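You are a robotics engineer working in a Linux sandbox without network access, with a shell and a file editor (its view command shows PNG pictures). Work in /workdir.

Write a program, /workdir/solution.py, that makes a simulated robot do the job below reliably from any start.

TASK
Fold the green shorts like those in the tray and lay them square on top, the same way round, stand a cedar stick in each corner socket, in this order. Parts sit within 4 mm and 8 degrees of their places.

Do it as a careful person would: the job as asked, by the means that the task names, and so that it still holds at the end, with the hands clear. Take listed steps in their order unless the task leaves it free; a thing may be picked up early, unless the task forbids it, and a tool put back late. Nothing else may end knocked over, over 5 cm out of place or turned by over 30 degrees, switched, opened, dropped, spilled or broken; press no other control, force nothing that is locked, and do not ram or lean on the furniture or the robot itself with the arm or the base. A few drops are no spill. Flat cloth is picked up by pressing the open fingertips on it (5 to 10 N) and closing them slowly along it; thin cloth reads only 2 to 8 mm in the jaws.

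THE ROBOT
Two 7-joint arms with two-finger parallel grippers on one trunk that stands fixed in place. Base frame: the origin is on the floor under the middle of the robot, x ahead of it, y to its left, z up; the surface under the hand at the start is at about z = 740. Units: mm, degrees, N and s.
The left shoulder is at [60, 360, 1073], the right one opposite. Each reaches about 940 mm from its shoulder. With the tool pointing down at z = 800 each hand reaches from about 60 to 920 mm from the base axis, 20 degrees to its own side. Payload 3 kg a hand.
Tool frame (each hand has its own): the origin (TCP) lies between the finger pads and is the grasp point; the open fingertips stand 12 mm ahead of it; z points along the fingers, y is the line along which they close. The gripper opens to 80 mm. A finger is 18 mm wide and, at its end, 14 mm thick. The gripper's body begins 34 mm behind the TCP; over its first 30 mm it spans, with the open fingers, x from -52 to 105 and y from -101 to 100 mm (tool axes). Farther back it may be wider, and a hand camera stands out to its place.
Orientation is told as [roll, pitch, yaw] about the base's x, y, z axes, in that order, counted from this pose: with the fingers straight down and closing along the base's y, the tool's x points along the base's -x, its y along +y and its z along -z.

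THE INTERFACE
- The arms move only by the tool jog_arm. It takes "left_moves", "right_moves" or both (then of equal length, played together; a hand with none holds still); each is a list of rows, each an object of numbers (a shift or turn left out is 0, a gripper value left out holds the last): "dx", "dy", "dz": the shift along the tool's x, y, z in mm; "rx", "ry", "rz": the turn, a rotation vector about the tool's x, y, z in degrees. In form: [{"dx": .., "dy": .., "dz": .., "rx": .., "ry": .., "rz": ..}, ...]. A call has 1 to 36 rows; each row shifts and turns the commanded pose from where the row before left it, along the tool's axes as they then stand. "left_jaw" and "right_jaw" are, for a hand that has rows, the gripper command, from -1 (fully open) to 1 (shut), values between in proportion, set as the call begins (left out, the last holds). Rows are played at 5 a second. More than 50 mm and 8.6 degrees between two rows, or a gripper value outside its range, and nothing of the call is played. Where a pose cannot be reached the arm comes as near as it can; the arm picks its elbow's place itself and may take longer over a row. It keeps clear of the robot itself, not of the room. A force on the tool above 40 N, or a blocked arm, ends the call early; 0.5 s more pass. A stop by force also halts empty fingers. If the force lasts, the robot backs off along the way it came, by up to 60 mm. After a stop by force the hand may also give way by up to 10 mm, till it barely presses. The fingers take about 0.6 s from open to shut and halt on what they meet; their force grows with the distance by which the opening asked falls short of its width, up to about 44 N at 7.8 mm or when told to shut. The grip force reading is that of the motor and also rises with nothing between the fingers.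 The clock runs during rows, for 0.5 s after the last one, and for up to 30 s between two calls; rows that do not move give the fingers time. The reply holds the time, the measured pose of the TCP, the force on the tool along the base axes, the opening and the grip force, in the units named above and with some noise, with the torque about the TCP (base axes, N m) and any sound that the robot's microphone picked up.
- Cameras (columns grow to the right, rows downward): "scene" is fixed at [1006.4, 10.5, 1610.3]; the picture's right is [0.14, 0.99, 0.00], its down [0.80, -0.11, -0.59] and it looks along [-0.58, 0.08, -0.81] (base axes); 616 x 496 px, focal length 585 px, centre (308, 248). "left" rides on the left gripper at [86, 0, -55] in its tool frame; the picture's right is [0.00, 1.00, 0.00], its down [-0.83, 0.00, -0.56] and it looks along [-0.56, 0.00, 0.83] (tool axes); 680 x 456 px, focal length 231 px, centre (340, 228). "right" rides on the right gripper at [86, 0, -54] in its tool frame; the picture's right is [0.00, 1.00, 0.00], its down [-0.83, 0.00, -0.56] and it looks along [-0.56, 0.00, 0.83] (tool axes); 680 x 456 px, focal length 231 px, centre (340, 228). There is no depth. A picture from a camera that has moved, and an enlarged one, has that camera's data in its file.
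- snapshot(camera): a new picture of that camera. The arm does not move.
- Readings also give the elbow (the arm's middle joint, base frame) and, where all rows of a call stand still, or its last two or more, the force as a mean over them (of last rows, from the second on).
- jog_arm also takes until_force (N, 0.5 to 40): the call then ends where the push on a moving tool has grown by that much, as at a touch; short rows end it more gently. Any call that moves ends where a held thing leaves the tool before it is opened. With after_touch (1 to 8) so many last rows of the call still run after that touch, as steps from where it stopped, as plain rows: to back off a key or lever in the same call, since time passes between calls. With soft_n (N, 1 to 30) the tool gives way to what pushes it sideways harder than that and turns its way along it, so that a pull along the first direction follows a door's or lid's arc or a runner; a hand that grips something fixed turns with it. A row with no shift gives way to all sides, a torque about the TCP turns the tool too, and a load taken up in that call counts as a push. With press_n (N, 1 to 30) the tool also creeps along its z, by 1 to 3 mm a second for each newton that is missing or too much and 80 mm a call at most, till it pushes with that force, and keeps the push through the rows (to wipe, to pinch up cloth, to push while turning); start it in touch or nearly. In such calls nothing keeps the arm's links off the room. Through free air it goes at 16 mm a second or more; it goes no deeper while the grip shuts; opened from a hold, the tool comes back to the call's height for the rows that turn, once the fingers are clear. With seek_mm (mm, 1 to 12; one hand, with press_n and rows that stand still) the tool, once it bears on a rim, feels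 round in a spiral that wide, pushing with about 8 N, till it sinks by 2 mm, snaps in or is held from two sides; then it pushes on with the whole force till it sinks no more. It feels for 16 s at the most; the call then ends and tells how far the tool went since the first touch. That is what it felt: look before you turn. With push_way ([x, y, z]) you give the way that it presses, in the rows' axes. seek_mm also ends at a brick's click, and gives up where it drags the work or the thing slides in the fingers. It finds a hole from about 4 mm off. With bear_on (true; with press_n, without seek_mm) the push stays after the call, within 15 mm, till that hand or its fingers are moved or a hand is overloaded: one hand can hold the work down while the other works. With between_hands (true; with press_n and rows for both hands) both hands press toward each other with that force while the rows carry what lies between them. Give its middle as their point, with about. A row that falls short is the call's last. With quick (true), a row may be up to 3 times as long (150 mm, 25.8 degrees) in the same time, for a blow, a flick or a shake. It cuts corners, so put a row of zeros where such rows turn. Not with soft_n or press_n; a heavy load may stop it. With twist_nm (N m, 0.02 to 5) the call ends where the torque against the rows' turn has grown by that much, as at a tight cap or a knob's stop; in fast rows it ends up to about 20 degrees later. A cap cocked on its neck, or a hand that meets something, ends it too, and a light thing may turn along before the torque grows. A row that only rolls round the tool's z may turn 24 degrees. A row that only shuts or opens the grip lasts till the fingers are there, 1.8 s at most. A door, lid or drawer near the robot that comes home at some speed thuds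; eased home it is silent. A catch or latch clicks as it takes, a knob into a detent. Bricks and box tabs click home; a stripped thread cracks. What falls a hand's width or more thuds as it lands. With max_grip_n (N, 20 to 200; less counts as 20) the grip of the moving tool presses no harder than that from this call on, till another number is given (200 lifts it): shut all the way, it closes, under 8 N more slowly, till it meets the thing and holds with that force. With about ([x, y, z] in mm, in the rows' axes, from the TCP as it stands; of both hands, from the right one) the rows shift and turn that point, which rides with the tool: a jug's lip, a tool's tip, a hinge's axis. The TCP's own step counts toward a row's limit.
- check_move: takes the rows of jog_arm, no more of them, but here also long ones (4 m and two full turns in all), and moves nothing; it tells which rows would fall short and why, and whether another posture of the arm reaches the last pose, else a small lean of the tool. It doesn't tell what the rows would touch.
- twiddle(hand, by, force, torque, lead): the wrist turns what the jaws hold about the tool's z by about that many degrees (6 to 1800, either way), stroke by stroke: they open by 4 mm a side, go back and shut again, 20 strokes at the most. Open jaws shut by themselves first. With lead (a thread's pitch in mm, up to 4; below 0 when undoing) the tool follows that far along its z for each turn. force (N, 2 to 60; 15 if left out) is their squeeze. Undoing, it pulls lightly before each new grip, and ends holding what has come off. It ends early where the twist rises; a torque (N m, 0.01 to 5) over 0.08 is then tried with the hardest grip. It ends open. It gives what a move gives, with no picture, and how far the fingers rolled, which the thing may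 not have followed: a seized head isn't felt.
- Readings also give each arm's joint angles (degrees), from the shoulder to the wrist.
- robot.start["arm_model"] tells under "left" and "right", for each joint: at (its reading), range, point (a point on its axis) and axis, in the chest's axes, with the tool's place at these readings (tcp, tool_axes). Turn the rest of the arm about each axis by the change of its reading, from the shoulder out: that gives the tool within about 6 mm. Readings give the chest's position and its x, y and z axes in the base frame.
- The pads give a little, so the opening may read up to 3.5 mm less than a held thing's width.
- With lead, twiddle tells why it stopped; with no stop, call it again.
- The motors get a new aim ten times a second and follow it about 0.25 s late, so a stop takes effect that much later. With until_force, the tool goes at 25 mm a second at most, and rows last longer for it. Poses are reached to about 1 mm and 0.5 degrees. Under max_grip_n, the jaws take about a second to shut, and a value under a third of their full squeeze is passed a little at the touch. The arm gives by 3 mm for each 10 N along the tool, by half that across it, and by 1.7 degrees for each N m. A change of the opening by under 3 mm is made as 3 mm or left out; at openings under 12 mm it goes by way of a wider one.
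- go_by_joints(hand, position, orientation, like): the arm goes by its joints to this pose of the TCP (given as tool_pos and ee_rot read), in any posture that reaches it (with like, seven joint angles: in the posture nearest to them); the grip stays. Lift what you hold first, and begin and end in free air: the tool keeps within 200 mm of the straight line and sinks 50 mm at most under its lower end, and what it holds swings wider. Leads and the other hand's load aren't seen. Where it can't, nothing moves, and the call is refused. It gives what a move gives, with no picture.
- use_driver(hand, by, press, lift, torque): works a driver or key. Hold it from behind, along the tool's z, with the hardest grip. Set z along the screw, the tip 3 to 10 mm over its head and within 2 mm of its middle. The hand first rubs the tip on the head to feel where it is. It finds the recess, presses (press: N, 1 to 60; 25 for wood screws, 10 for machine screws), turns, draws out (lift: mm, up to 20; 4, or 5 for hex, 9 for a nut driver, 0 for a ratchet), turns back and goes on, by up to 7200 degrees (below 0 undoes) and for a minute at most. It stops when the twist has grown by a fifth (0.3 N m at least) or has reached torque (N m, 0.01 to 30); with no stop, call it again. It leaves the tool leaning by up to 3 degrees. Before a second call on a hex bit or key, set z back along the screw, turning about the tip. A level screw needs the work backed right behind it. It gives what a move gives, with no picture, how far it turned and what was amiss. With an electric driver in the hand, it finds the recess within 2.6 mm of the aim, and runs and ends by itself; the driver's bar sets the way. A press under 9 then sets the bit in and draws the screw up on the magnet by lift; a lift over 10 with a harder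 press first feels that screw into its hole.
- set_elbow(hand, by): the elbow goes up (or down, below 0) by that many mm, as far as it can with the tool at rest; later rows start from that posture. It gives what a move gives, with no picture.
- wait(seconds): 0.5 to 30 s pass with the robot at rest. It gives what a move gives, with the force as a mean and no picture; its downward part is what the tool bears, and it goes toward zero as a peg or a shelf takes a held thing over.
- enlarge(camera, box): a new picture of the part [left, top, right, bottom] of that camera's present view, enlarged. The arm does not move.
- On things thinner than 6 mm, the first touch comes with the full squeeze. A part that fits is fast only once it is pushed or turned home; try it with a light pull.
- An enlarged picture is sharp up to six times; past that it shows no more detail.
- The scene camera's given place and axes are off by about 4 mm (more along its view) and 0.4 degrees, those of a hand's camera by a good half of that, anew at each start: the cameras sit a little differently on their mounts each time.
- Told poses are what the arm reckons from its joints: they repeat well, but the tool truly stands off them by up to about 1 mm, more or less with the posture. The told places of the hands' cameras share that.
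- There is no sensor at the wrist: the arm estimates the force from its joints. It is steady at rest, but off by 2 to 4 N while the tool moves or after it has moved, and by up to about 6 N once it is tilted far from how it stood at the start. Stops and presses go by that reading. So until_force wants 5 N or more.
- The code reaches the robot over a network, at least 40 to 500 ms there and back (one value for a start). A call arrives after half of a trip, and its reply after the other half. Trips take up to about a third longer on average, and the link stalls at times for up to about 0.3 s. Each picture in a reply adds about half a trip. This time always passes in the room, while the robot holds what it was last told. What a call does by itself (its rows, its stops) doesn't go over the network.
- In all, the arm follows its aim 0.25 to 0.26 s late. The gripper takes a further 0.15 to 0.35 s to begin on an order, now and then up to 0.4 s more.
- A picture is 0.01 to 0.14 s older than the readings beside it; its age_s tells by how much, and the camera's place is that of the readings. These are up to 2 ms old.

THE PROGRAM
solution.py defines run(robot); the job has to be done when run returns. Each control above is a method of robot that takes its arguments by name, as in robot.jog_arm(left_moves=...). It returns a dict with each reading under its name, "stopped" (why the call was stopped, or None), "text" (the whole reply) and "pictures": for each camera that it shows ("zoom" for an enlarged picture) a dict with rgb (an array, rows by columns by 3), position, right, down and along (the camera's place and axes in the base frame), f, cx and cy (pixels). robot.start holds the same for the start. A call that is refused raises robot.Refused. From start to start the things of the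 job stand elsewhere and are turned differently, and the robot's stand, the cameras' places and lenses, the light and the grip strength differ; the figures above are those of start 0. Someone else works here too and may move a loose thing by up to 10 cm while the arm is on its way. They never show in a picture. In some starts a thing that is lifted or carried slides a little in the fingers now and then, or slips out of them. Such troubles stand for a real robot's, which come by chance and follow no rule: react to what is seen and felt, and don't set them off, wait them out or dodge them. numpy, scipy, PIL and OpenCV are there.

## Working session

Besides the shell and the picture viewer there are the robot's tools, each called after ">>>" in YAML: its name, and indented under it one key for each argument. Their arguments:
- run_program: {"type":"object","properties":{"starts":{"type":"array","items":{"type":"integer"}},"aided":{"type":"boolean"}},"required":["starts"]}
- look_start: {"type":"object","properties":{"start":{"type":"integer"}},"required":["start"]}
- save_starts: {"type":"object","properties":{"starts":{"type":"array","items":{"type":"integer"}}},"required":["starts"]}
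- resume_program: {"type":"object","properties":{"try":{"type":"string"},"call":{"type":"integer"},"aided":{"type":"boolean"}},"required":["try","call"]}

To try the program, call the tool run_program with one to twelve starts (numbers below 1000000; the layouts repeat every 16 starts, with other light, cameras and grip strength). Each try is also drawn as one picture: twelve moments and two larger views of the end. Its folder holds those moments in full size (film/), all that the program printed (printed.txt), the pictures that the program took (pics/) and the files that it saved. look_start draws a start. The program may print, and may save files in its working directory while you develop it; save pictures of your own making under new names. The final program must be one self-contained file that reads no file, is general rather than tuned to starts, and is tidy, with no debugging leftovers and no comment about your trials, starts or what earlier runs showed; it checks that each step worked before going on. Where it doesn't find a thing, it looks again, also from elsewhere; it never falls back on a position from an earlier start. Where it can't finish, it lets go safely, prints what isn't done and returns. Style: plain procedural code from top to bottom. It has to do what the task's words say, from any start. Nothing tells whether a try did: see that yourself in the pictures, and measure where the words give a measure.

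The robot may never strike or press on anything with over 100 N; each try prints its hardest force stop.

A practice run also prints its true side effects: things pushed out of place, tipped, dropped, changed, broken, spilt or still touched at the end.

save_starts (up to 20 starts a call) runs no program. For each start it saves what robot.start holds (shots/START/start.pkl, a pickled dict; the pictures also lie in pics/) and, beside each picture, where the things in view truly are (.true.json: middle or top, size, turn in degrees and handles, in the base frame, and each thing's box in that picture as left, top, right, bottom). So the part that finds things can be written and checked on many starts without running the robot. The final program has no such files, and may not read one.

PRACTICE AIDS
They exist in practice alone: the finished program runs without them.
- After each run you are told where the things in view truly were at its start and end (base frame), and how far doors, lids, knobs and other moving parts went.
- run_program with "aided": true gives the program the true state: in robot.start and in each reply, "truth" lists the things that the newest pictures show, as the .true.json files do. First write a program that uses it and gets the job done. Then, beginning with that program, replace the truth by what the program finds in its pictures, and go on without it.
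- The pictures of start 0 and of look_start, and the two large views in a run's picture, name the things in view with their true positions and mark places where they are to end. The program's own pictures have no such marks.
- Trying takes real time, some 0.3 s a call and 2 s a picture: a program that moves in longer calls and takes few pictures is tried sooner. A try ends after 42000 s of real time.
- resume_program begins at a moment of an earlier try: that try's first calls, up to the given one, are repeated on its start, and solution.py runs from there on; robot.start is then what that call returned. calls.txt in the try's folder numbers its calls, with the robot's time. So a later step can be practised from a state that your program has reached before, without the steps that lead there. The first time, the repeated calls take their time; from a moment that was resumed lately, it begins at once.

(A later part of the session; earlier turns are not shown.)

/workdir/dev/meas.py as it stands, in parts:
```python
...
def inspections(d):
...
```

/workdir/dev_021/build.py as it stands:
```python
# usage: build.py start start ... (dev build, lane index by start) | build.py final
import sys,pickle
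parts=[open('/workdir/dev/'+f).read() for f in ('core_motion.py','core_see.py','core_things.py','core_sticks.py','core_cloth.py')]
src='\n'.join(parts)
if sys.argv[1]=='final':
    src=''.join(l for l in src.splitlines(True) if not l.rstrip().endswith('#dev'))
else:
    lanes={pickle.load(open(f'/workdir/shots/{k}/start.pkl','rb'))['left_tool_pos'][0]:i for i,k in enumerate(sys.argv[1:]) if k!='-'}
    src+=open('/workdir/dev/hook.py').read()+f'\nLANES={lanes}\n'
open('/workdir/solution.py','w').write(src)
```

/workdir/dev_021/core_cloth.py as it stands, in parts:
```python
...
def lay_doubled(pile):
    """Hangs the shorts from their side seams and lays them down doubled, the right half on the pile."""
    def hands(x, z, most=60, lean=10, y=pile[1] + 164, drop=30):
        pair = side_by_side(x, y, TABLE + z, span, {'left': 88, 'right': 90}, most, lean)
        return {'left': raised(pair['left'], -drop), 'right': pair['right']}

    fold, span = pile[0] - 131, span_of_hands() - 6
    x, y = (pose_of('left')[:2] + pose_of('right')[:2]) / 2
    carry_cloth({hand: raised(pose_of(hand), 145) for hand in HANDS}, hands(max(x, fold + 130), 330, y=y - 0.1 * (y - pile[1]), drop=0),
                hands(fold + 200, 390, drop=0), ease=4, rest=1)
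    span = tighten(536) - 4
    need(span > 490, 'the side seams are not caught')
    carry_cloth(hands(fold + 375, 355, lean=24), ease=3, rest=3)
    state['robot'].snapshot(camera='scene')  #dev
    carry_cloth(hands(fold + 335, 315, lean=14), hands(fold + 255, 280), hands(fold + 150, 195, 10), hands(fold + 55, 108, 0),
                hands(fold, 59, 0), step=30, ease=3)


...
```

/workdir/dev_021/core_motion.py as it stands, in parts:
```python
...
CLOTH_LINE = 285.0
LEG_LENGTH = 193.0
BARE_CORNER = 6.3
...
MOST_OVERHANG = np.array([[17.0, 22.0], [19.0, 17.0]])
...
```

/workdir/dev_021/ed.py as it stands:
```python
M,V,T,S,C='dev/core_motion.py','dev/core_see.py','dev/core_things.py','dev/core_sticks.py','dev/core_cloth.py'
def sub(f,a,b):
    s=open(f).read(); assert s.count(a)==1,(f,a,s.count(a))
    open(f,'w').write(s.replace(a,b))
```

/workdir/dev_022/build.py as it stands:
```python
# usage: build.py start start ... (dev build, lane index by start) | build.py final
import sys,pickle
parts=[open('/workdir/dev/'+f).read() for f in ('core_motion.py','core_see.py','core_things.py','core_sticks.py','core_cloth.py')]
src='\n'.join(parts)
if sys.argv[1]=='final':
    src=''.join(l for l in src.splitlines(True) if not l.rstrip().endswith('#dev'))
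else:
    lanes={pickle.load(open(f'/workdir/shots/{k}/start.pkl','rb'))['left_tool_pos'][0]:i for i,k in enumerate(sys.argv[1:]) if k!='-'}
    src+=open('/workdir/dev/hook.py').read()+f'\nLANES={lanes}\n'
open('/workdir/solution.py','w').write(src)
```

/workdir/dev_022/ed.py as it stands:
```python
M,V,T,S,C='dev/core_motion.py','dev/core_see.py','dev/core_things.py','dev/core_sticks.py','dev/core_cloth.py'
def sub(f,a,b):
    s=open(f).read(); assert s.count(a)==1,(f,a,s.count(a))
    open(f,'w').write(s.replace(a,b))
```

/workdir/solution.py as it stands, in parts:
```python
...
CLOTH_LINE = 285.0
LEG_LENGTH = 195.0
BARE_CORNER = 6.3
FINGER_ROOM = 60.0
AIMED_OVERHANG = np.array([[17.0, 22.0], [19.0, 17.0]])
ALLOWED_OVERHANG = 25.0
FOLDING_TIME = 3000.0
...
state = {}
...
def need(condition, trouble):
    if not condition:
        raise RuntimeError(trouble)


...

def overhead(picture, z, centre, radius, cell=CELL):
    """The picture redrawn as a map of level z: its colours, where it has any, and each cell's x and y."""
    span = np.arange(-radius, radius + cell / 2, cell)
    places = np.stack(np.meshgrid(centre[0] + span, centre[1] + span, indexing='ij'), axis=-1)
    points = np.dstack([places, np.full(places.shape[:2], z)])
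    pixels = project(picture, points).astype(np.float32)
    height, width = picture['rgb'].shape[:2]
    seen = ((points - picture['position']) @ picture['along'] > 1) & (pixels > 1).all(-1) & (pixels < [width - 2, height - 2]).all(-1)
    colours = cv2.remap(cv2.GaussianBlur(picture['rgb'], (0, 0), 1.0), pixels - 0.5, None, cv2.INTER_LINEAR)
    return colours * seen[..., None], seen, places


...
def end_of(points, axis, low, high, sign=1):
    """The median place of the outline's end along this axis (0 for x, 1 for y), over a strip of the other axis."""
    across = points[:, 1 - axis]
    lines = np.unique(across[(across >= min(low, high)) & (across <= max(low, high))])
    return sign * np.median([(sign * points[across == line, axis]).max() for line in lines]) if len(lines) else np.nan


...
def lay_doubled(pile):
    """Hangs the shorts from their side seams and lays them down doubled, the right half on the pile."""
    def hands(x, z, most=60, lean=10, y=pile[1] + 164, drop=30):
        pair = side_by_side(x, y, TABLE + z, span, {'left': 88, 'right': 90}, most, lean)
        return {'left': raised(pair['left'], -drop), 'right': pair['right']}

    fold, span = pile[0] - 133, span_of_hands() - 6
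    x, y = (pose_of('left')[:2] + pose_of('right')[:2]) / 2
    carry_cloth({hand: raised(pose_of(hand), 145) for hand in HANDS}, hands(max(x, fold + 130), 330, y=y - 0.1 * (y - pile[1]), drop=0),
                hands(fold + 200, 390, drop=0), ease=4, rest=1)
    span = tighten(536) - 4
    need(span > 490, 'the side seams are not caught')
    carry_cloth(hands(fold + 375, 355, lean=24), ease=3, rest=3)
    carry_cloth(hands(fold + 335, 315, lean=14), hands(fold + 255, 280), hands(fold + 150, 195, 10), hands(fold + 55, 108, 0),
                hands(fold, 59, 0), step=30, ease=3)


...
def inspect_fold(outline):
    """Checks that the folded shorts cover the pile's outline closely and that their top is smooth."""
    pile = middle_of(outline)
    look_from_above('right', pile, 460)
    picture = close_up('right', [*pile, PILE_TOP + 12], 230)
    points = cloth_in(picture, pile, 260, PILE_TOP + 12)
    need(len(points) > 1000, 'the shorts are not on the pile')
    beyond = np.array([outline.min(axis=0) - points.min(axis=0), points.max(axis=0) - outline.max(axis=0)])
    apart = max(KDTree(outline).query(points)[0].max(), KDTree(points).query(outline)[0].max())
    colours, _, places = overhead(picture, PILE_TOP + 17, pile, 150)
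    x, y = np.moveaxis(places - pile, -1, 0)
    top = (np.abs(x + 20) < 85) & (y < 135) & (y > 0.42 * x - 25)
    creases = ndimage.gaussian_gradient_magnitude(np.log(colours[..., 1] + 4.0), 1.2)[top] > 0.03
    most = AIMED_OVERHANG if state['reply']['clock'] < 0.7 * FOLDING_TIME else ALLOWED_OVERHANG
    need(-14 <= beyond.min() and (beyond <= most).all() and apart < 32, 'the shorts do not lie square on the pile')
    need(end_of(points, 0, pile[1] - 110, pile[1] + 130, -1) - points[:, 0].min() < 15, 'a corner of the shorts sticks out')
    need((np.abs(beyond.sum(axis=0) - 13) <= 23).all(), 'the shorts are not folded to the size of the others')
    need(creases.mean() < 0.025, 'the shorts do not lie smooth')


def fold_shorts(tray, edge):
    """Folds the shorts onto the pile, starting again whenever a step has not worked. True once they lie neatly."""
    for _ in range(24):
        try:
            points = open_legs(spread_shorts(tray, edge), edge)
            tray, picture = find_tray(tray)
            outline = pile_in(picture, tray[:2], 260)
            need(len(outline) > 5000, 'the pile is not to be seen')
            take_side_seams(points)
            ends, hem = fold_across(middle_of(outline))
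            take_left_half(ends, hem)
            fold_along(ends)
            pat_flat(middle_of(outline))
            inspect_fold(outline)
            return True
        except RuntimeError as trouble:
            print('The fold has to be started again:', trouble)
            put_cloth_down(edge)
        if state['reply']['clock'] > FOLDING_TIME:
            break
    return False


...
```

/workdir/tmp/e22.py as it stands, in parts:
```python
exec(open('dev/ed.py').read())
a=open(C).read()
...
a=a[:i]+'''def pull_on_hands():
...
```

View /workdir/tmp/a.png

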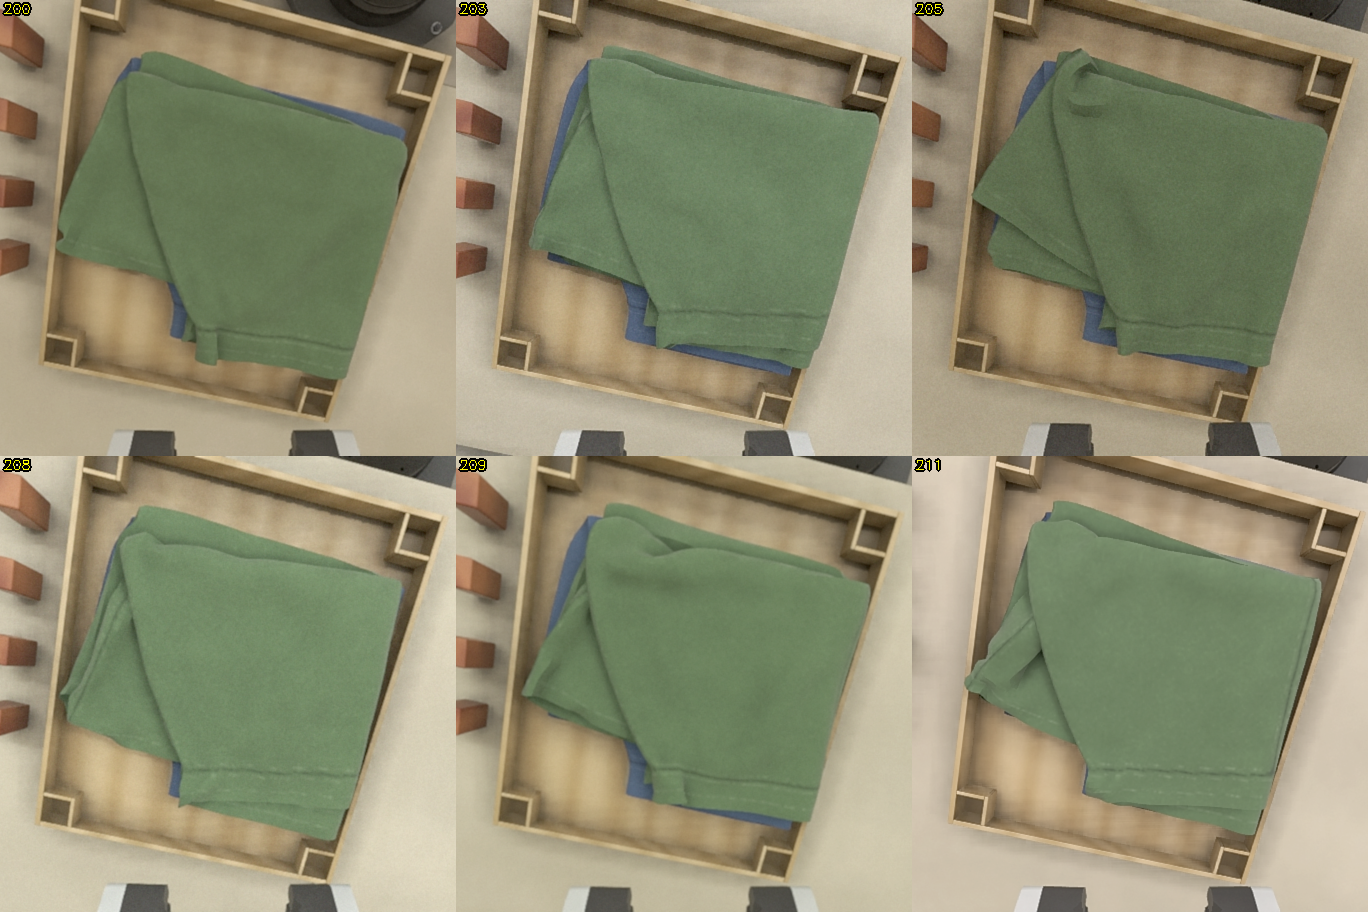

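```bash
cd /workdir && python - <<'E'
exec(open('dev/ed.py').read())
sub(M,'LEG_LENGTH = 195.0','LEG_LENGTH = 193.0')
sub(C,'pile[0] - 133,','pile[0] - 131,')
sub(M,'AIMED_OVERHANG = np.array([[17.0, 22.0], [19.0, 17.0]])\nALLOWED_OVERHANG = 25.0','MOST_OVERHANG = np.array([[17.0, 22.0], [18.0, 17.0]])')
sub(C,'''    most = AIMED_OVERHANG if state['reply']['clock'] < 0.7 * FOLDING_TIME else ALLOWED_OVERHANG
    need(-14 <= beyond.min() and (beyond <= most).all() and apart < 32, 'the shorts do not lie square on the pile')
''','''    leeway = 0 if state['reply']['clock'] < 0.6 * FOLDING_TIME else 3.5
    need(-14 <= beyond.min() and (beyond <= MOST_OVERHANG + leeway).all() and apart < 32, 'the shorts do not lie square on the pile')
    need(outline[:, 0].max() - end_of(points, 0, pile[1] + 30, pile[1] + 135) < 11 + 2 * leeway, 'the waistband falls short of the edge')
''')
sub(C,'''        except RuntimeError as trouble:
            print('The fold''','''        except (RuntimeError, state['robot'].Refused) as trouble:
            print('The fold''')
sub(V,'def overhead(','\ndef overhead(')
E
python dev/build.py 9; python tmp/f10.py 9 2>&1 | tail -2 | cut -c1-200; python dev/build.py final; python - <<'E'
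import ast,re
src=open('/workdir/solution.py').read(); t=ast.parse(src)
names=[n.name for n in t.body if isinstance(n,ast.FunctionDef)]+[x.id for n in t.body if isinstance(n,ast.Assign) for x in n.targets]+[a.asname or a.name for n in t.body if isinstance(n,(ast.Import,ast.ImportFrom)) for a in n.names]
print('unused',[n for n in names if len(re.findall(r'\b'+n+r'\b',src))<2])
for f in ast.walk(t):
    if isinstance(f,ast.FunctionDef):
        st={n.id for n in ast.walk(f) if isinstance(n,ast.Name) and isinstance(n.ctx,ast.Store)}|{a.arg for a in f.args.args}
        ld={n.id for n in ast.walk(f) if isinstance(n,ast.Name) and isinstance(n.ctx,ast.Load)}
        if st-ld-{'_'}: print(f.name,st-ld-{'_'})
print(max(map(len,src.splitlines())), re.findall(r'open\(|truth|pickle|#dev',src), [m.start() for m in re.finditer(r'[^\n]\n\ndef ',src)].__len__())
import sys; sys.path.insert(0,'/workdir/dev'); sys.path.insert(0,'/workdir')
from meas import inspections
import solution as S, glob
S.state['reply']={'clock':0}; S.look_from_above=lambda *a,**k:None
for d in sorted(glob.glob('/workdir/runs/022*')):
    p,B,f=inspections(d)[-1]; S.close_up=lambda *a:p
    try: S.inspect_fold(B); r='ok'
    except RuntimeError as e: r=str(e)
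    print(d[-3:],r,end='; ')
E
```

```text
 .slide_tra   BYJOINTS left [422. -82. 878.] [106.  36. -57. 120.  42.  47.  23.]
 .find_tray .run549.0
unused []
145 [] 9
200 ok; 201 ok; 202 ok; 203 the waistband falls short of the edge; 204 ok; 205 the waistband falls short of the edge; 206 the waistband falls short of the edge; 207 ok; 208 ok; 209 the waistband falls short of the edge; 210 ok; 211 the shorts do not lie square on the pile; 
```

>>> run_program:
  starts: [212,213,214,215,216,217,218,219,220,221,222,223]
  aided: false

```text
start 212: the program ran to its end; ended at 790 s after 336 calls; force stops 0; side effects: none; picture: runs/023_start212/film.png
truly, at the start (base frame, mm): green shorts middle [672.0, 314.0, 765.0], its own corners (two of the hem, then the upper outer ends) [[681.0, 233.0, 741.0], [721.0, 369.0, 741.0], [686.0, 350.0, 773.0], [689.0, 308.0, 750.0]], the middle of its top edge [733.0, 406.0, 751.0], 25% lying open; cedar stick middle [413.0, -273.0, 771.0], turned 174.0 degrees; cedar stick middle [450.0, 24.0, 771.0], turned -94.0 degrees; cedar stick middle [431.0, -187.0, 771.0], turned -157.0 degrees; cedar stick middle [403.0, -97.0, 771.0], turned 63.0 degrees; folded blue shorts middle [686.0, -198.0, 770.0], turned -89.0 degrees; folded beige shorts middle [670.0, -209.0, 754.0], turned -91.0 degrees; storage tray middle [685.0, -200.0, 758.0], turned -90.0 degrees
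truly, at the end (base frame, mm): green shorts middle [671.0, -175.0, 789.0], its own corners (two of the hem, then the upper outer ends) [[754.0, -344.0, 786.0], [728.0, -349.0, 796.0], [820.0, -204.0, 790.0], [803.0, -223.0, 788.0]], the middle of its top edge [811.0, -44.0, 780.0], 30% lying open; cedar stick middle [865.0, -46.0, 777.0], turned -90.0 degrees; cedar stick middle [506.0, -43.0, 777.0], turned 0.0 degrees; cedar stick middle [862.0, -353.0, 777.0], turned -1.0 degrees; cedar stick middle [506.0, -350.0, 777.0], turned 180.0 degrees; folded blue shorts middle [686.0, -197.0, 770.0], turned -90.0 degrees; folded beige shorts middle [670.0, -209.0, 754.0], turned -91.0 degrees; storage tray middle [685.0, -199.0, 758.0], turned -90.0 degrees
The fold has to be started again: the shorts do not fall open

start 213: the program ran to its end; ended at 1518 s after 616 calls; force stops 1, the hardest at 40 N; side effects: none; picture: runs/023_start213/film.png
truly, at the start (base frame, mm): green shorts middle [621.0, 341.0, 765.0], its own corners (two of the hem, then the upper outer ends) [[640.0, 262.0, 741.0], [664.0, 401.0, 741.0], [632.0, 378.0, 773.0], [639.0, 338.0, 750.0]], the middle of its top edge [672.0, 439.0, 751.0], 25% lying open; cedar stick middle [404.0, -62.0, 771.0], turned -96.0 degrees; cedar stick middle [423.0, -200.0, 771.0], turned 123.0 degrees; cedar stick middle [511.0, 68.0, 771.0], turned 6.0 degrees; cedar stick middle [446.0, -334.0, 771.0], turned 35.0 degrees; folded blue shorts middle [686.0, -198.0, 770.0], turned -89.0 degrees; folded beige shorts middle [670.0, -209.0, 754.0], turned -91.0 degrees; storage tray middle [685.0, -200.0, 758.0], turned -90.0 degrees
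truly, at the end (base frame, mm): green shorts middle [670.0, -168.0, 789.0], its own corners (two of the hem, then the upper outer ends) [[734.0, -335.0, 785.0], [688.0, -362.0, 776.0], [818.0, -192.0, 790.0], [803.0, -221.0, 787.0]], the middle of its top edge [811.0, -43.0, 780.0], 30% lying open; cedar stick middle [508.0, -353.0, 777.0], turned 0.0 degrees; cedar stick middle [866.0, -353.0, 777.0], turned -179.0 degrees; cedar stick middle [508.0, -46.0, 777.0], turned 180.0 degrees; cedar stick middle [864.0, -45.0, 777.0], turned -180.0 degrees; folded blue shorts middle [687.0, -197.0, 770.0], turned -89.0 degrees; folded beige shorts middle [671.0, -208.0, 754.0], turned -91.0 degrees; storage tray middle [686.0, -198.0, 758.0], turned -90.0 degrees
The fold has to be started again: the shorts do not lie square on the pile
The fold has to be started again: the shorts do not lie square on the pile
The fold has to be started again: the shorts do not lie square on the pile
The fold has to be started again: the first corner is bunched

start 214: the program ran to its end; ended at 584 s after 269 calls; force stops 0; side effects: none; picture: runs/023_start214/film.png
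truly, at the start (base frame, mm): green shorts middle [744.0, 178.0, 765.0], its own corners (two of the hem, then the upper outer ends) [[739.0, 97.0, 741.0], [803.0, 223.0, 741.0], [765.0, 211.0, 773.0], [760.0, 170.0, 750.0]], the middle of its top edge [821.0, 257.0, 751.0], 25% lying open; cedar stick middle [514.0, -158.0, 771.0], turned -68.0 degrees; cedar stick middle [526.0, -476.0, 771.0], turned -129.0 degrees; cedar stick middle [543.0, -237.0, 771.0], turned 85.0 degrees; cedar stick middle [542.0, -392.0, 771.0], turned 163.0 degrees
truly, at the end (base frame, mm): green shorts middle [769.0, -276.0, 789.0], its own corners (two of the hem, then the upper outer ends) [[825.0, -458.0, 787.0], [842.0, -448.0, 799.0], [913.0, -310.0, 800.0], [907.0, -304.0, 788.0]], the middle of its top edge [907.0, -127.0, 787.0], 30% lying open; cedar stick middle [607.0, -148.0, 777.0], turned 90.0 degrees; cedar stick middle [963.0, -146.0, 777.0], turned -90.0 degrees; cedar stick middle [608.0, -455.0, 777.0], turned 90.0 degrees; cedar stick middle [965.0, -453.0, 777.0], turned -180.0 degrees; folded blue shorts middle [785.0, -298.0, 770.0], turned -89.0 degrees; folded beige shorts middle [769.0, -309.0, 754.0], turned -90.0 degrees; storage tray middle [784.0, -300.0, 758.0], turned -90.0 degrees

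start 215: the program ran to its end; ended at 2296 s after 982 calls; force stops 0; side effects: none; picture: runs/023_start215/film.png
truly, at the start (base frame, mm): green shorts middle [683.0, 333.0, 765.0], its own corners (two of the hem, then the upper outer ends) [[736.0, 272.0, 741.0], [694.0, 406.0, 741.0], [676.0, 371.0, 773.0], [701.0, 338.0, 750.0]], the middle of its top edge [684.0, 444.0, 751.0], 25% lying open; cedar stick middle [413.0, 158.0, 771.0], turned 158.0 degrees; cedar stick middle [412.0, -39.0, 771.0], turned -1.0 degrees; cedar stick middle [402.0, -188.0, 771.0], turned -20.0 degrees; cedar stick middle [409.0, -292.0, 771.0], turned 178.0 degrees; folded blue shorts middle [686.0, -98.0, 770.0], turned -89.0 degrees; folded beige shorts middle [670.0, -109.0, 754.0], turned -91.0 degrees; storage tray middle [685.0, -100.0, 758.0], turned -90.0 degrees
truly, at the end (base frame, mm): green shorts middle [672.0, -76.0, 789.0], its own corners (two of the hem, then the upper outer ends) [[733.0, -261.0, 784.0], [720.0, -258.0, 794.0], [822.0, -112.0, 800.0], [809.0, -117.0, 791.0]], the middle of its top edge [818.0, 63.0, 780.0], 30% lying open; cedar stick middle [506.0, 56.0, 777.0], turned -90.0 degrees; cedar stick middle [506.0, -251.0, 777.0], turned 0.0 degrees; cedar stick middle [863.0, -255.0, 777.0], turned 0.0 degrees; cedar stick middle [865.0, 52.0, 777.0], turned 180.0 degrees; folded blue shorts middle [684.0, -98.0, 770.0], turned -90.0 degrees; storage tray middle [684.0, -100.0, 758.0], turned -90.0 degrees; folded beige shorts middle [669.0, -109.0, 754.0], turned -91.0 degrees
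The fold has to be started again: the side seams are not caught
The fold has to be started again: the shorts do not lie square on the pile
The fold has to be started again: the cloth slipped or a hand was stopped
The fold has to be started again: the waistband falls short of the edge
The fold has to be started again: the shorts do not lie square on the pile
The fold has to be started again: the first corner is bunched
The fold has to be started again: the shorts do not lie evenly doubled
The fold has to be started again: the shorts do not lie square on the pile
The fold has to be started again: the shorts do not lie square on the pile
The fold has to be started again: the first corner is bunched

start 216: the program ran to its end; ended at 1848 s after 695 calls; force stops 0; side effects: none; picture: runs/023_start216/film.png
truly, at the start (base frame, mm): green shorts middle [745.0, 306.0, 765.0], its own corners (two of the hem, then the upper outer ends) [[739.0, 225.0, 741.0], [804.0, 350.0, 741.0], [766.0, 338.0, 773.0], [760.0, 297.0, 750.0]], the middle of its top edge [823.0, 384.0, 751.0], 25% lying open; cedar stick middle [513.0, -78.0, 771.0], turned 128.0 degrees; cedar stick middle [545.0, -208.0, 771.0], turned 169.0 degrees; cedar stick middle [580.0, 100.0, 771.0], turned -113.0 degrees; cedar stick middle [539.0, -133.0, 771.0], turned 112.0 degrees; folded blue shorts middle [786.0, -198.0, 770.0], turned -89.0 degrees; folded beige shorts middle [770.0, -209.0, 754.0], turned -91.0 degrees
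truly, at the end (base frame, mm): green shorts middle [769.0, -172.0, 789.0], its own corners (two of the hem, then the upper outer ends) [[811.0, -338.0, 799.0], [832.0, -356.0, 786.0], [911.0, -217.0, 792.0], [915.0, -204.0, 800.0]], the middle of its top edge [906.0, -32.0, 781.0], 30% lying open; cedar stick middle [605.0, -354.0, 777.0], turned -90.0 degrees; cedar stick middle [964.0, -50.0, 777.0], turned 180.0 degrees; cedar stick middle [607.0, -45.0, 777.0], turned 0.0 degrees; cedar stick middle [962.0, -356.0, 777.0], turned 0.0 degrees; folded blue shorts middle [783.0, -199.0, 770.0], turned -90.0 degrees; folded beige shorts middle [768.0, -211.0, 754.0], turned -91.0 degrees; storage tray middle [783.0, -201.0, 758.0], turned -90.0 degrees
The fold has to be started again: a corner of the shorts sticks out
The fold has to be started again: the shorts do not lie flat
solution.py:333: RuntimeWarning: Mean of empty slice.
  inward = points[np.linalg.norm(points - tip, axis=1) < 55].mean(axis=0) - tip
  ret = um.true_divide(
The fold has to be started again: the shorts do not lie flat
The fold has to be started again: the shorts do not lie square on the pile

start 217: the program ran to its end; ended at 940 s after 398 calls; force stops 0; side effects: none; picture: runs/023_start217/film.png
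truly, at the start (base frame, mm): green shorts middle [463.0, 287.0, 765.0], its own corners (two of the hem, then the upper outer ends) [[503.0, 216.0, 741.0], [488.0, 356.0, 741.0], [463.0, 325.0, 773.0], [481.0, 288.0, 750.0]], the middle of its top edge [485.0, 395.0, 751.0], 25% lying open; cedar stick middle [282.0, -164.0, 771.0], turned -129.0 degrees; cedar stick middle [252.0, -71.0, 771.0], turned -87.0 degrees; cedar stick middle [262.0, 116.0, 771.0], turned -14.0 degrees; cedar stick middle [236.0, -267.0, 771.0], turned 46.0 degrees; folded blue shorts middle [536.0, -148.0, 770.0], turned -89.0 degrees; folded beige shorts middle [520.0, -159.0, 754.0], turned -91.0 degrees; storage tray middle [535.0, -150.0, 758.0], turned -90.0 degrees
truly, at the end (base frame, mm): green shorts middle [523.0, -129.0, 788.0], its own corners (two of the hem, then the upper outer ends) [[570.0, -301.0, 796.0], [599.0, -311.0, 784.0], [649.0, -187.0, 788.0], [676.0, -143.0, 790.0]], the middle of its top edge [650.0, 4.0, 779.0], 30% lying open; cedar stick middle [710.0, -306.0, 777.0], turned 0.0 degrees; cedar stick middle [355.0, -303.0, 777.0], turned 90.0 degrees; cedar stick middle [355.0, 4.0, 777.0], turned -90.0 degrees; cedar stick middle [713.0, 1.0, 777.0], turned -91.0 degrees; folded blue shorts middle [535.0, -150.0, 770.0], turned -90.0 degrees; storage tray middle [534.0, -152.0, 758.0], turned -90.0 degrees; folded beige shorts middle [519.0, -161.0, 754.0], turned -91.0 degrees
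The fold has to be started again: the shorts do not lie square on the pile

start 218: the program ran to its end; ended at 1819 s after 764 calls; force stops 0; side effects: none; picture: runs/023_start218/film.png
truly, at the start (base frame, mm): green shorts middle [623.0, 313.0, 765.0], its own corners (two of the hem, then the upper outer ends) [[670.0, 246.0, 741.0], [641.0, 384.0, 741.0], [619.0, 351.0, 773.0], [641.0, 316.0, 750.0]], the middle of its top edge [634.0, 423.0, 751.0], 25% lying open; cedar stick middle [354.0, -73.0, 771.0], turned 155.0 degrees; cedar stick middle [398.0, -181.0, 771.0], turned 17.0 degrees; cedar stick middle [371.0, -325.0, 771.0], turned 37.0 degrees; cedar stick middle [383.0, -127.0, 771.0], turned -107.0 degrees; folded blue shorts middle [636.0, -198.0, 770.0], turned -89.0 degrees; folded beige shorts middle [620.0, -209.0, 754.0], turned -91.0 degrees; storage tray middle [635.0, -200.0, 758.0], turned -90.0 degrees
truly, at the end (base frame, mm): green shorts middle [627.0, -167.0, 789.0], its own corners (two of the hem, then the upper outer ends) [[670.0, -344.0, 779.0], [681.0, -344.0, 791.0], [762.0, -200.0, 813.0], [762.0, -203.0, 790.0]], the middle of its top edge [771.0, -29.0, 779.0], 30% lying open; cedar stick middle [459.0, -43.0, 777.0], turned 180.0 degrees; cedar stick middle [814.0, -356.0, 777.0], turned 179.0 degrees; cedar stick middle [818.0, -50.0, 777.0], turned 179.0 degrees; cedar stick middle [456.0, -349.0, 777.0], turned -90.0 degrees; folded blue shorts middle [636.0, -197.0, 770.0], turned -90.0 degrees; folded beige shorts middle [620.0, -209.0, 754.0], turned -92.0 degrees; storage tray middle [636.0, -199.0, 758.0], turned -91.0 degrees
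The fold has to be started again: the shorts do not lie square on the pile
The fold has to be started again: the shorts do not lie square on the pile
The fold has to be started again: the first corner is bunched
The fold has to be started again: the shorts do not lie square on the pile
The fold has to be started again: the first corner is bunched
The fold has to be started again: the shorts do not lie square on the pile

start 219: the program ran to its end; ended at 991 s after 422 calls; force stops 2, the hardest at 40 N; side effects: none; picture: runs/023_start219/film.png
truly, at the start (base frame, mm): green shorts middle [556.0, 377.0, 765.0], its own corners (two of the hem, then the upper outer ends) [[611.0, 317.0, 741.0], [565.0, 450.0, 741.0], [547.0, 414.0, 773.0], [573.0, 382.0, 750.0]], the middle of its top edge [553.0, 487.0, 751.0], 25% lying open; cedar stick middle [308.0, -240.0, 771.0], turned 68.0 degrees; cedar stick middle [409.0, 78.0, 771.0], turned -10.0 degrees; cedar stick middle [332.0, -163.0, 771.0], turned -84.0 degrees; cedar stick middle [301.0, -25.0, 771.0], turned 142.0 degrees; folded blue shorts middle [586.0, -148.0, 770.0], turned -89.0 degrees; folded beige shorts middle [570.0, -159.0, 754.0], turned -91.0 degrees; storage tray middle [585.0, -150.0, 758.0], turned -90.0 degrees
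truly, at the end (base frame, mm): green shorts middle [576.0, -131.0, 788.0], its own corners (two of the hem, then the upper outer ends) [[634.0, -311.0, 787.0], [619.0, -313.0, 786.0], [715.0, -170.0, 806.0], [709.0, -167.0, 792.0]], the middle of its top edge [726.0, 8.0, 787.0], 30% lying open; cedar stick middle [767.0, 1.0, 777.0], turned 89.0 degrees; cedar stick middle [406.0, -300.0, 777.0], turned -91.0 degrees; cedar stick middle [408.0, 7.0, 777.0], turned 0.0 degrees; cedar stick middle [763.0, -306.0, 777.0], turned 89.0 degrees; folded blue shorts middle [586.0, -148.0, 770.0], turned -90.0 degrees; storage tray middle [585.0, -150.0, 758.0], turned -91.0 degrees; folded beige shorts middle [570.0, -160.0, 754.0], turned -92.0 degrees

start 220: the program ran to its end; ended at 658 s after 282 calls; force stops 1, the hardest at 40 N; side effects: none; picture: runs/023_start220/film.png
truly, at the start (base frame, mm): green shorts middle [681.0, 309.0, 765.0], its own corners (two of the hem, then the upper outer ends) [[699.0, 230.0, 741.0], [724.0, 369.0, 741.0], [692.0, 346.0, 773.0], [699.0, 306.0, 750.0]], the middle of its top edge [732.0, 407.0, 751.0], 25% lying open; cedar stick middle [536.0, -179.0, 771.0], turned -34.0 degrees; cedar stick middle [495.0, -247.0, 771.0], turned 117.0 degrees; cedar stick middle [534.0, -57.0, 771.0], turned 56.0 degrees; cedar stick middle [490.0, 107.0, 771.0], turned 56.0 degrees; folded blue shorts middle [786.0, -98.0, 770.0], turned -89.0 degrees; folded beige shorts middle [770.0, -109.0, 754.0], turned -91.0 degrees; storage tray middle [785.0, -100.0, 758.0], turned -90.0 degrees
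truly, at the end (base frame, mm): green shorts middle [771.0, -74.0, 788.0], its own corners (two of the hem, then the upper outer ends) [[838.0, -237.0, 801.0], [838.0, -260.0, 784.0], [910.0, -123.0, 791.0], [905.0, -65.0, 811.0]], the middle of its top edge [906.0, 69.0, 783.0], 31% lying open; cedar stick middle [964.0, -255.0, 777.0], turned 0.0 degrees; cedar stick middle [964.0, 52.0, 777.0], turned -90.0 degrees; cedar stick middle [607.0, -253.0, 777.0], turned -180.0 degrees; cedar stick middle [605.0, 53.0, 777.0], turned -180.0 degrees; folded blue shorts middle [785.0, -99.0, 770.0], turned -89.0 degrees; folded beige shorts middle [769.0, -110.0, 754.0], turned -91.0 degrees; storage tray middle [784.0, -101.0, 758.0], turned -90.0 degrees
The fold has to be started again: the first corner is bunched

start 221: the program ran to its end; ended at 569 s after 261 calls; force stops 0; side effects: none; picture: runs/023_start221/film.png
truly, at the start (base frame, mm): green shorts middle [680.0, 252.0, 765.0], its own corners (two of the hem, then the upper outer ends) [[729.0, 188.0, 741.0], [694.0, 325.0, 741.0], [673.0, 290.0, 773.0], [697.0, 256.0, 750.0]], the middle of its top edge [685.0, 362.0, 751.0], 25% lying open; cedar stick middle [443.0, -135.0, 771.0], turned -89.0 degrees; cedar stick middle [484.0, 31.0, 771.0], turned -141.0 degrees; cedar stick middle [469.0, -237.0, 771.0], turned 16.0 degrees; cedar stick middle [483.0, -293.0, 771.0], turned -176.0 degrees; folded blue shorts middle [736.0, -248.0, 770.0], turned -89.0 degrees; folded beige shorts middle [720.0, -259.0, 754.0], turned -91.0 degrees; storage tray middle [735.0, -250.0, 758.0], turned -90.0 degrees
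truly, at the end (base frame, mm): green shorts middle [722.0, -222.0, 789.0], its own corners (two of the hem, then the upper outer ends) [[760.0, -395.0, 783.0], [796.0, -410.0, 797.0], [870.0, -242.0, 811.0], [857.0, -260.0, 795.0]], the middle of its top edge [868.0, -81.0, 779.0], 31% lying open; cedar stick middle [557.0, -404.0, 777.0], turned 0.0 degrees; cedar stick middle [556.0, -97.0, 777.0], turned 0.0 degrees; cedar stick middle [914.0, -403.0, 777.0], turned 180.0 degrees; cedar stick middle [913.0, -95.0, 777.0], turned -90.0 degrees; folded blue shorts middle [734.0, -247.0, 770.0], turned -89.0 degrees; folded beige shorts middle [719.0, -259.0, 754.0], turned -91.0 degrees; storage tray middle [734.0, -249.0, 758.0], turned -90.0 degrees

start 222: the program ran to its end; ended at 1360 s after 561 calls; force stops 2, the hardest at 40 N; side effects: none; picture: runs/023_start222/film.png
truly, at the start (base frame, mm): green shorts middle [569.0, 223.0, 765.0], its own corners (two of the hem, then the upper outer ends) [[581.0, 142.0, 741.0], [617.0, 279.0, 741.0], [583.0, 259.0, 773.0], [586.0, 218.0, 750.0]], the middle of its top edge [628.0, 316.0, 751.0], 25% lying open; cedar stick middle [447.0, -145.0, 771.0], turned 115.0 degrees; cedar stick middle [392.0, -155.0, 771.0], turned 10.0 degrees; cedar stick middle [451.0, -231.0, 771.0], turned -74.0 degrees; cedar stick middle [428.0, -302.0, 771.0], turned -135.0 degrees; folded blue shorts middle [686.0, -298.0, 770.0], turned -89.0 degrees; folded beige shorts middle [670.0, -309.0, 754.0], turned -91.0 degrees; storage tray middle [685.0, -300.0, 758.0], turned -90.0 degrees
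truly, at the end (base frame, mm): green shorts middle [683.0, -285.0, 789.0], its own corners (two of the hem, then the upper outer ends) [[720.0, -471.0, 782.0], [753.0, -464.0, 782.0], [827.0, -325.0, 783.0], [832.0, -323.0, 806.0]], the middle of its top edge [823.0, -144.0, 794.0], 30% lying open; cedar stick middle [513.0, -155.0, 777.0], turned -89.0 degrees; cedar stick middle [515.0, -462.0, 777.0], turned -180.0 degrees; cedar stick middle [869.0, -458.0, 777.0], turned 90.0 degrees; cedar stick middle [870.0, -153.0, 777.0], turned -90.0 degrees; folded blue shorts middle [692.0, -305.0, 770.0], turned -89.0 degrees; folded beige shorts middle [677.0, -315.0, 754.0], turned -90.0 degrees; storage tray middle [691.0, -306.0, 758.0], turned -90.0 degrees
The fold has to be started again: the side seams are not caught
The fold has to be started again: the shorts do not lie square on the pile
The fold has to be started again: the shorts do not lie smooth

start 223: the program ran to its end; ended at 1187 s after 496 calls; force stops 1, the hardest at 40 N; side effects: none; picture: runs/023_start223/film.png
truly, at the start (base frame, mm): green shorts middle [537.0, 290.0, 765.0], its own corners (two of the hem, then the upper outer ends) [[555.0, 211.0, 741.0], [580.0, 350.0, 741.0], [548.0, 327.0, 773.0], [555.0, 287.0, 750.0]], the middle of its top edge [588.0, 388.0, 751.0], 25% lying open; cedar stick middle [353.0, 115.0, 771.0], turned -119.0 degrees; cedar stick middle [356.0, 29.0, 771.0], turned 131.0 degrees; cedar stick middle [338.0, -95.0, 771.0], turned 128.0 degrees; cedar stick middle [396.0, -305.0, 771.0], turned 8.0 degrees; folded blue shorts middle [636.0, -148.0, 770.0], turned -89.0 degrees; folded beige shorts middle [620.0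, -159.0, 754.0], turned -91.0 degrees; storage tray middle [635.0, -150.0, 758.0], turned -90.0 degrees
truly, at the end (base frame, mm): green shorts middle [622.0, -119.0, 789.0], its own corners (two of the hem, then the upper outer ends) [[686.0, -313.0, 789.0], [697.0, -281.0, 788.0], [764.0, -151.0, 800.0], [745.0, -152.0, 791.0]], the middle of its top edge [757.0, 18.0, 786.0], 31% lying open; cedar stick middle [455.0, 3.0, 777.0], turned -180.0 degrees; cedar stick middle [458.0, -304.0, 777.0], turned 0.0 degrees; cedar stick middle [814.0, -302.0, 777.0], turned 0.0 degrees; cedar stick middle [813.0, 6.0, 777.0], turned 90.0 degrees; folded blue shorts middle [635.0, -147.0, 770.0], turned -89.0 degrees; storage tray middle [635.0, -148.0, 758.0], turned -90.0 degrees; folded beige shorts middle [619.0, -157.0, 754.0], turned -91.0 degrees
The fold has to be started again: the waistband falls short of the edge
The fold has to be started again: the shorts do not lie square on the pile
```

```bash
cd /workdir && cp solution.py final_023.py && cp -r dev dev_023 && python dev/meas.py tmp/b.png runs/023_start* && python dev/ends.py tmp/a.png 4 400 runs/023_start* | cut -c1-120
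```

```text
212 ok  size [-4. 11.] extreme -x,-y,+x,+y [ 1.  4. -5.  8.] median -x,+x,+y [ -7. -15.   6.]
213 rej size [-6.  7.] extreme -x,-y,+x,+y [-1. -8. -5. 16.] median -x,+x,+y [ -5. -15.  14.]
213 rej size [ 2. 11.] extreme -x,-y,+x,+y [ 3. -4. -1. 16.] median -x,+x,+y [ -5. -10.  14.]
213 rej size [ 0. 11.] extreme -x,-y,+x,+y [ 13.   4. -13.   8.] median -x,+x,+y [ -9. -15.   6.]
213 ok  size [-6.  7.] extreme -x,-y,+x,+y [ 3. -0. -9.  8.] median -x,+x,+y [ -9. -17.   6.]
214 ok  size [-8. 11.] extreme -x,-y,+x,+y [ 1. -0. -9. 12.] median -x,+x,+y [-11. -15.   4.]
215 rej size [10.  9.] extreme -x,-y,+x,+y [ 21.  10. -11.  -0.] median -x,+x,+y [ -1. -17.  -0.]
215 rej size [-12.  21.] extreme -x,-y,+x,+y [ -1.  12. -11.  10.] median -x,+x,+y [-15. -17.   4.]
215 rej size [10.  9.] extreme -x,-y,+x,+y [15. 14. -5. -4.] median -x,+x,+y [ -5. -15.  -8.]
215 rej size [-8. 17.] extreme -x,-y,+x,+y [-1. 16. -7.  2.] median -x,+x,+y [ -5. -12.  -0.]
215 rej size [8. 5.] extreme -x,-y,+x,+y [ 19.   8. -11.  -2.] median -x,+x,+y [ -1. -15.  -4.]
215 ok  size [2. 5.] extreme -x,-y,+x,+y [-1.  4.  3.  2.] median -x,+x,+y [-9. -3. -0.]
216 rej size [-2.  5.] extreme -x,-y,+x,+y [ 7. -0. -9.  6.] median -x,+x,+y [ -9. -13.   2.]
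216 rej size [4. 7.] extreme -x,-y,+x,+y [13.  4. -9.  4.] median -x,+x,+y [ -3. -11.   2.]
216 ok  size [-2.  5.] extreme -x,-y,+x,+y [ 1. -4. -3. 10.] median -x,+x,+y [ -5. -11.   6.]
217 rej size [-4. 11.] extreme -x,-y,+x,+y [-5. 12.  1. -0.] median -x,+x,+y [-11.  -3.  -2.]
217 ok  size [-4.  5.] extreme -x,-y,+x,+y [-5. -0.  1.  6.] median -x,+x,+y [-13. -13.  -0.]
218 rej size [-6. 17.] extreme -x,-y,+x,+y [-1. 12. -5.  6.] median -x,+x,+y [-11.  -9.   2.]
218 rej size [14. 13.] extreme -x,-y,+x,+y [11. 12.  3.  2.] median -x,+x,+y [-9. -9. -0.]
218 rej size [-4. 13.] extreme -x,-y,+x,+y [ 1.  2. -5. 12.] median -x,+x,+y [ -7. -17.   8.]
218 rej size [-2.  5.] extreme -x,-y,+x,+y [ 3. -6. -5. 12.] median -x,+x,+y [ -5. -16.  10.]
218 ok  size [-6.  7.] extreme -x,-y,+x,+y [-1. -2. -5. 10.] median -x,+x,+y [-13.  -9.  10.]
219 ok  size [-4.  7.] extreme -x,-y,+x,+y [-3.  8. -1. -0.] median -x,+x,+y [-7. -7. -4.]
220 ok  size [-4. 13.] extreme -x,-y,+x,+y [ 1. -0. -5. 14.] median -x,+x,+y [-5. -9.  8.]
221 ok  size [ 8. 17.] extreme -x,-y,+x,+y [ 5.  6.  3. 12.] median -x,+x,+y [-5. -3.  8.]
222 rej size [-12.   7.] extreme -x,-y,+x,+y [-7. -2. -5. 10.] median -x,+x,+y [-15. -21.   6.]
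222 rej size [-2. -3.] extreme -x,-y,+x,+y [-9. -2.  7. -0.] median -x,+x,+y [-21.  -1.  -6.]
222 ok  size [-8. -1.] extreme -x,-y,+x,+y [-11.   2.   3.  -2.] median -x,+x,+y [-17.  -7.  -4.]
223 rej size [-18.   5.] extreme -x,-y,+x,+y [  1.  -4. -19.  10.] median -x,+x,+y [ -3. -21.   2.]
223 rej size [14. 19.] extreme -x,-y,+x,+y [19. 20. -5. -0.] median -x,+x,+y [ -5. -11.  -0.]
223 ok  size [-8. 17.] extreme -x,-y,+x,+y [-1.  6. -7. 12.] median -x,+x,+y [-11. -11.  10.]
212 blue [266. 302.] green [274. 326.] beyond -x,-y [ 5. 11.] +x,+y [ 3. 13.] out 15.0 bare 16.0
213 blue [262. 298.] green [270. 328.] beyond -x,-y [ 9. 13.] +x,+y [-1. 17.] out 19.0 bare 23.0
214 blue [264. 300.] green [272. 326.] beyond -x,-y [ 8. 10.] +x,+y [ 0. 16.] out 23.0 bare 21.0
215 blue [266. 300.] green [284. 322.] beyond -x,-y [ 9. 14.] +x,+y [9. 8.] out 14.0 bare 14.0
216 blue [264. 300.] green [278. 322.] beyond -x,-y [10.  8.] +x,+y [ 4. 14.] out 14.0 bare 15.0
217 blue [260. 298.] green [274. 320.] beyond -x,-y [ 8. 13.] +x,+y [6. 9.] out 19.0 bare 21.0
218 blue [266. 298.] green [276. 324.] beyond -x,-y [7. 9.] +x,+y [ 3. 17.] out 18.0 bare 24.0
219 blue [264. 300.] green [278. 324.] beyond -x,-y [ 6. 20.] +x,+y [8. 4.] out 22.0 bare 10.0
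220 blue [266. 302.] green [278. 332.] beyond -x,-y [ 9. 11.] +x,+y [ 3. 19.] out 19.0 bare 13.0
221 blue [266. 300.] green [288. 332.] beyond -x,-y [11. 16.] +x,+y [11. 16.] out 23.0 bare 25.0
222 blue [260. 294.] green [272. 318.] beyond -x,-y [-8. 23.] +x,+y [20.  1.] out 24.0 bare 18.0
223 blue [264. 300.] green [270. 334.] beyond -x,-y [ 8. 16.] +x,+y [-2. 18.] out 19.0 bare 27.0
```

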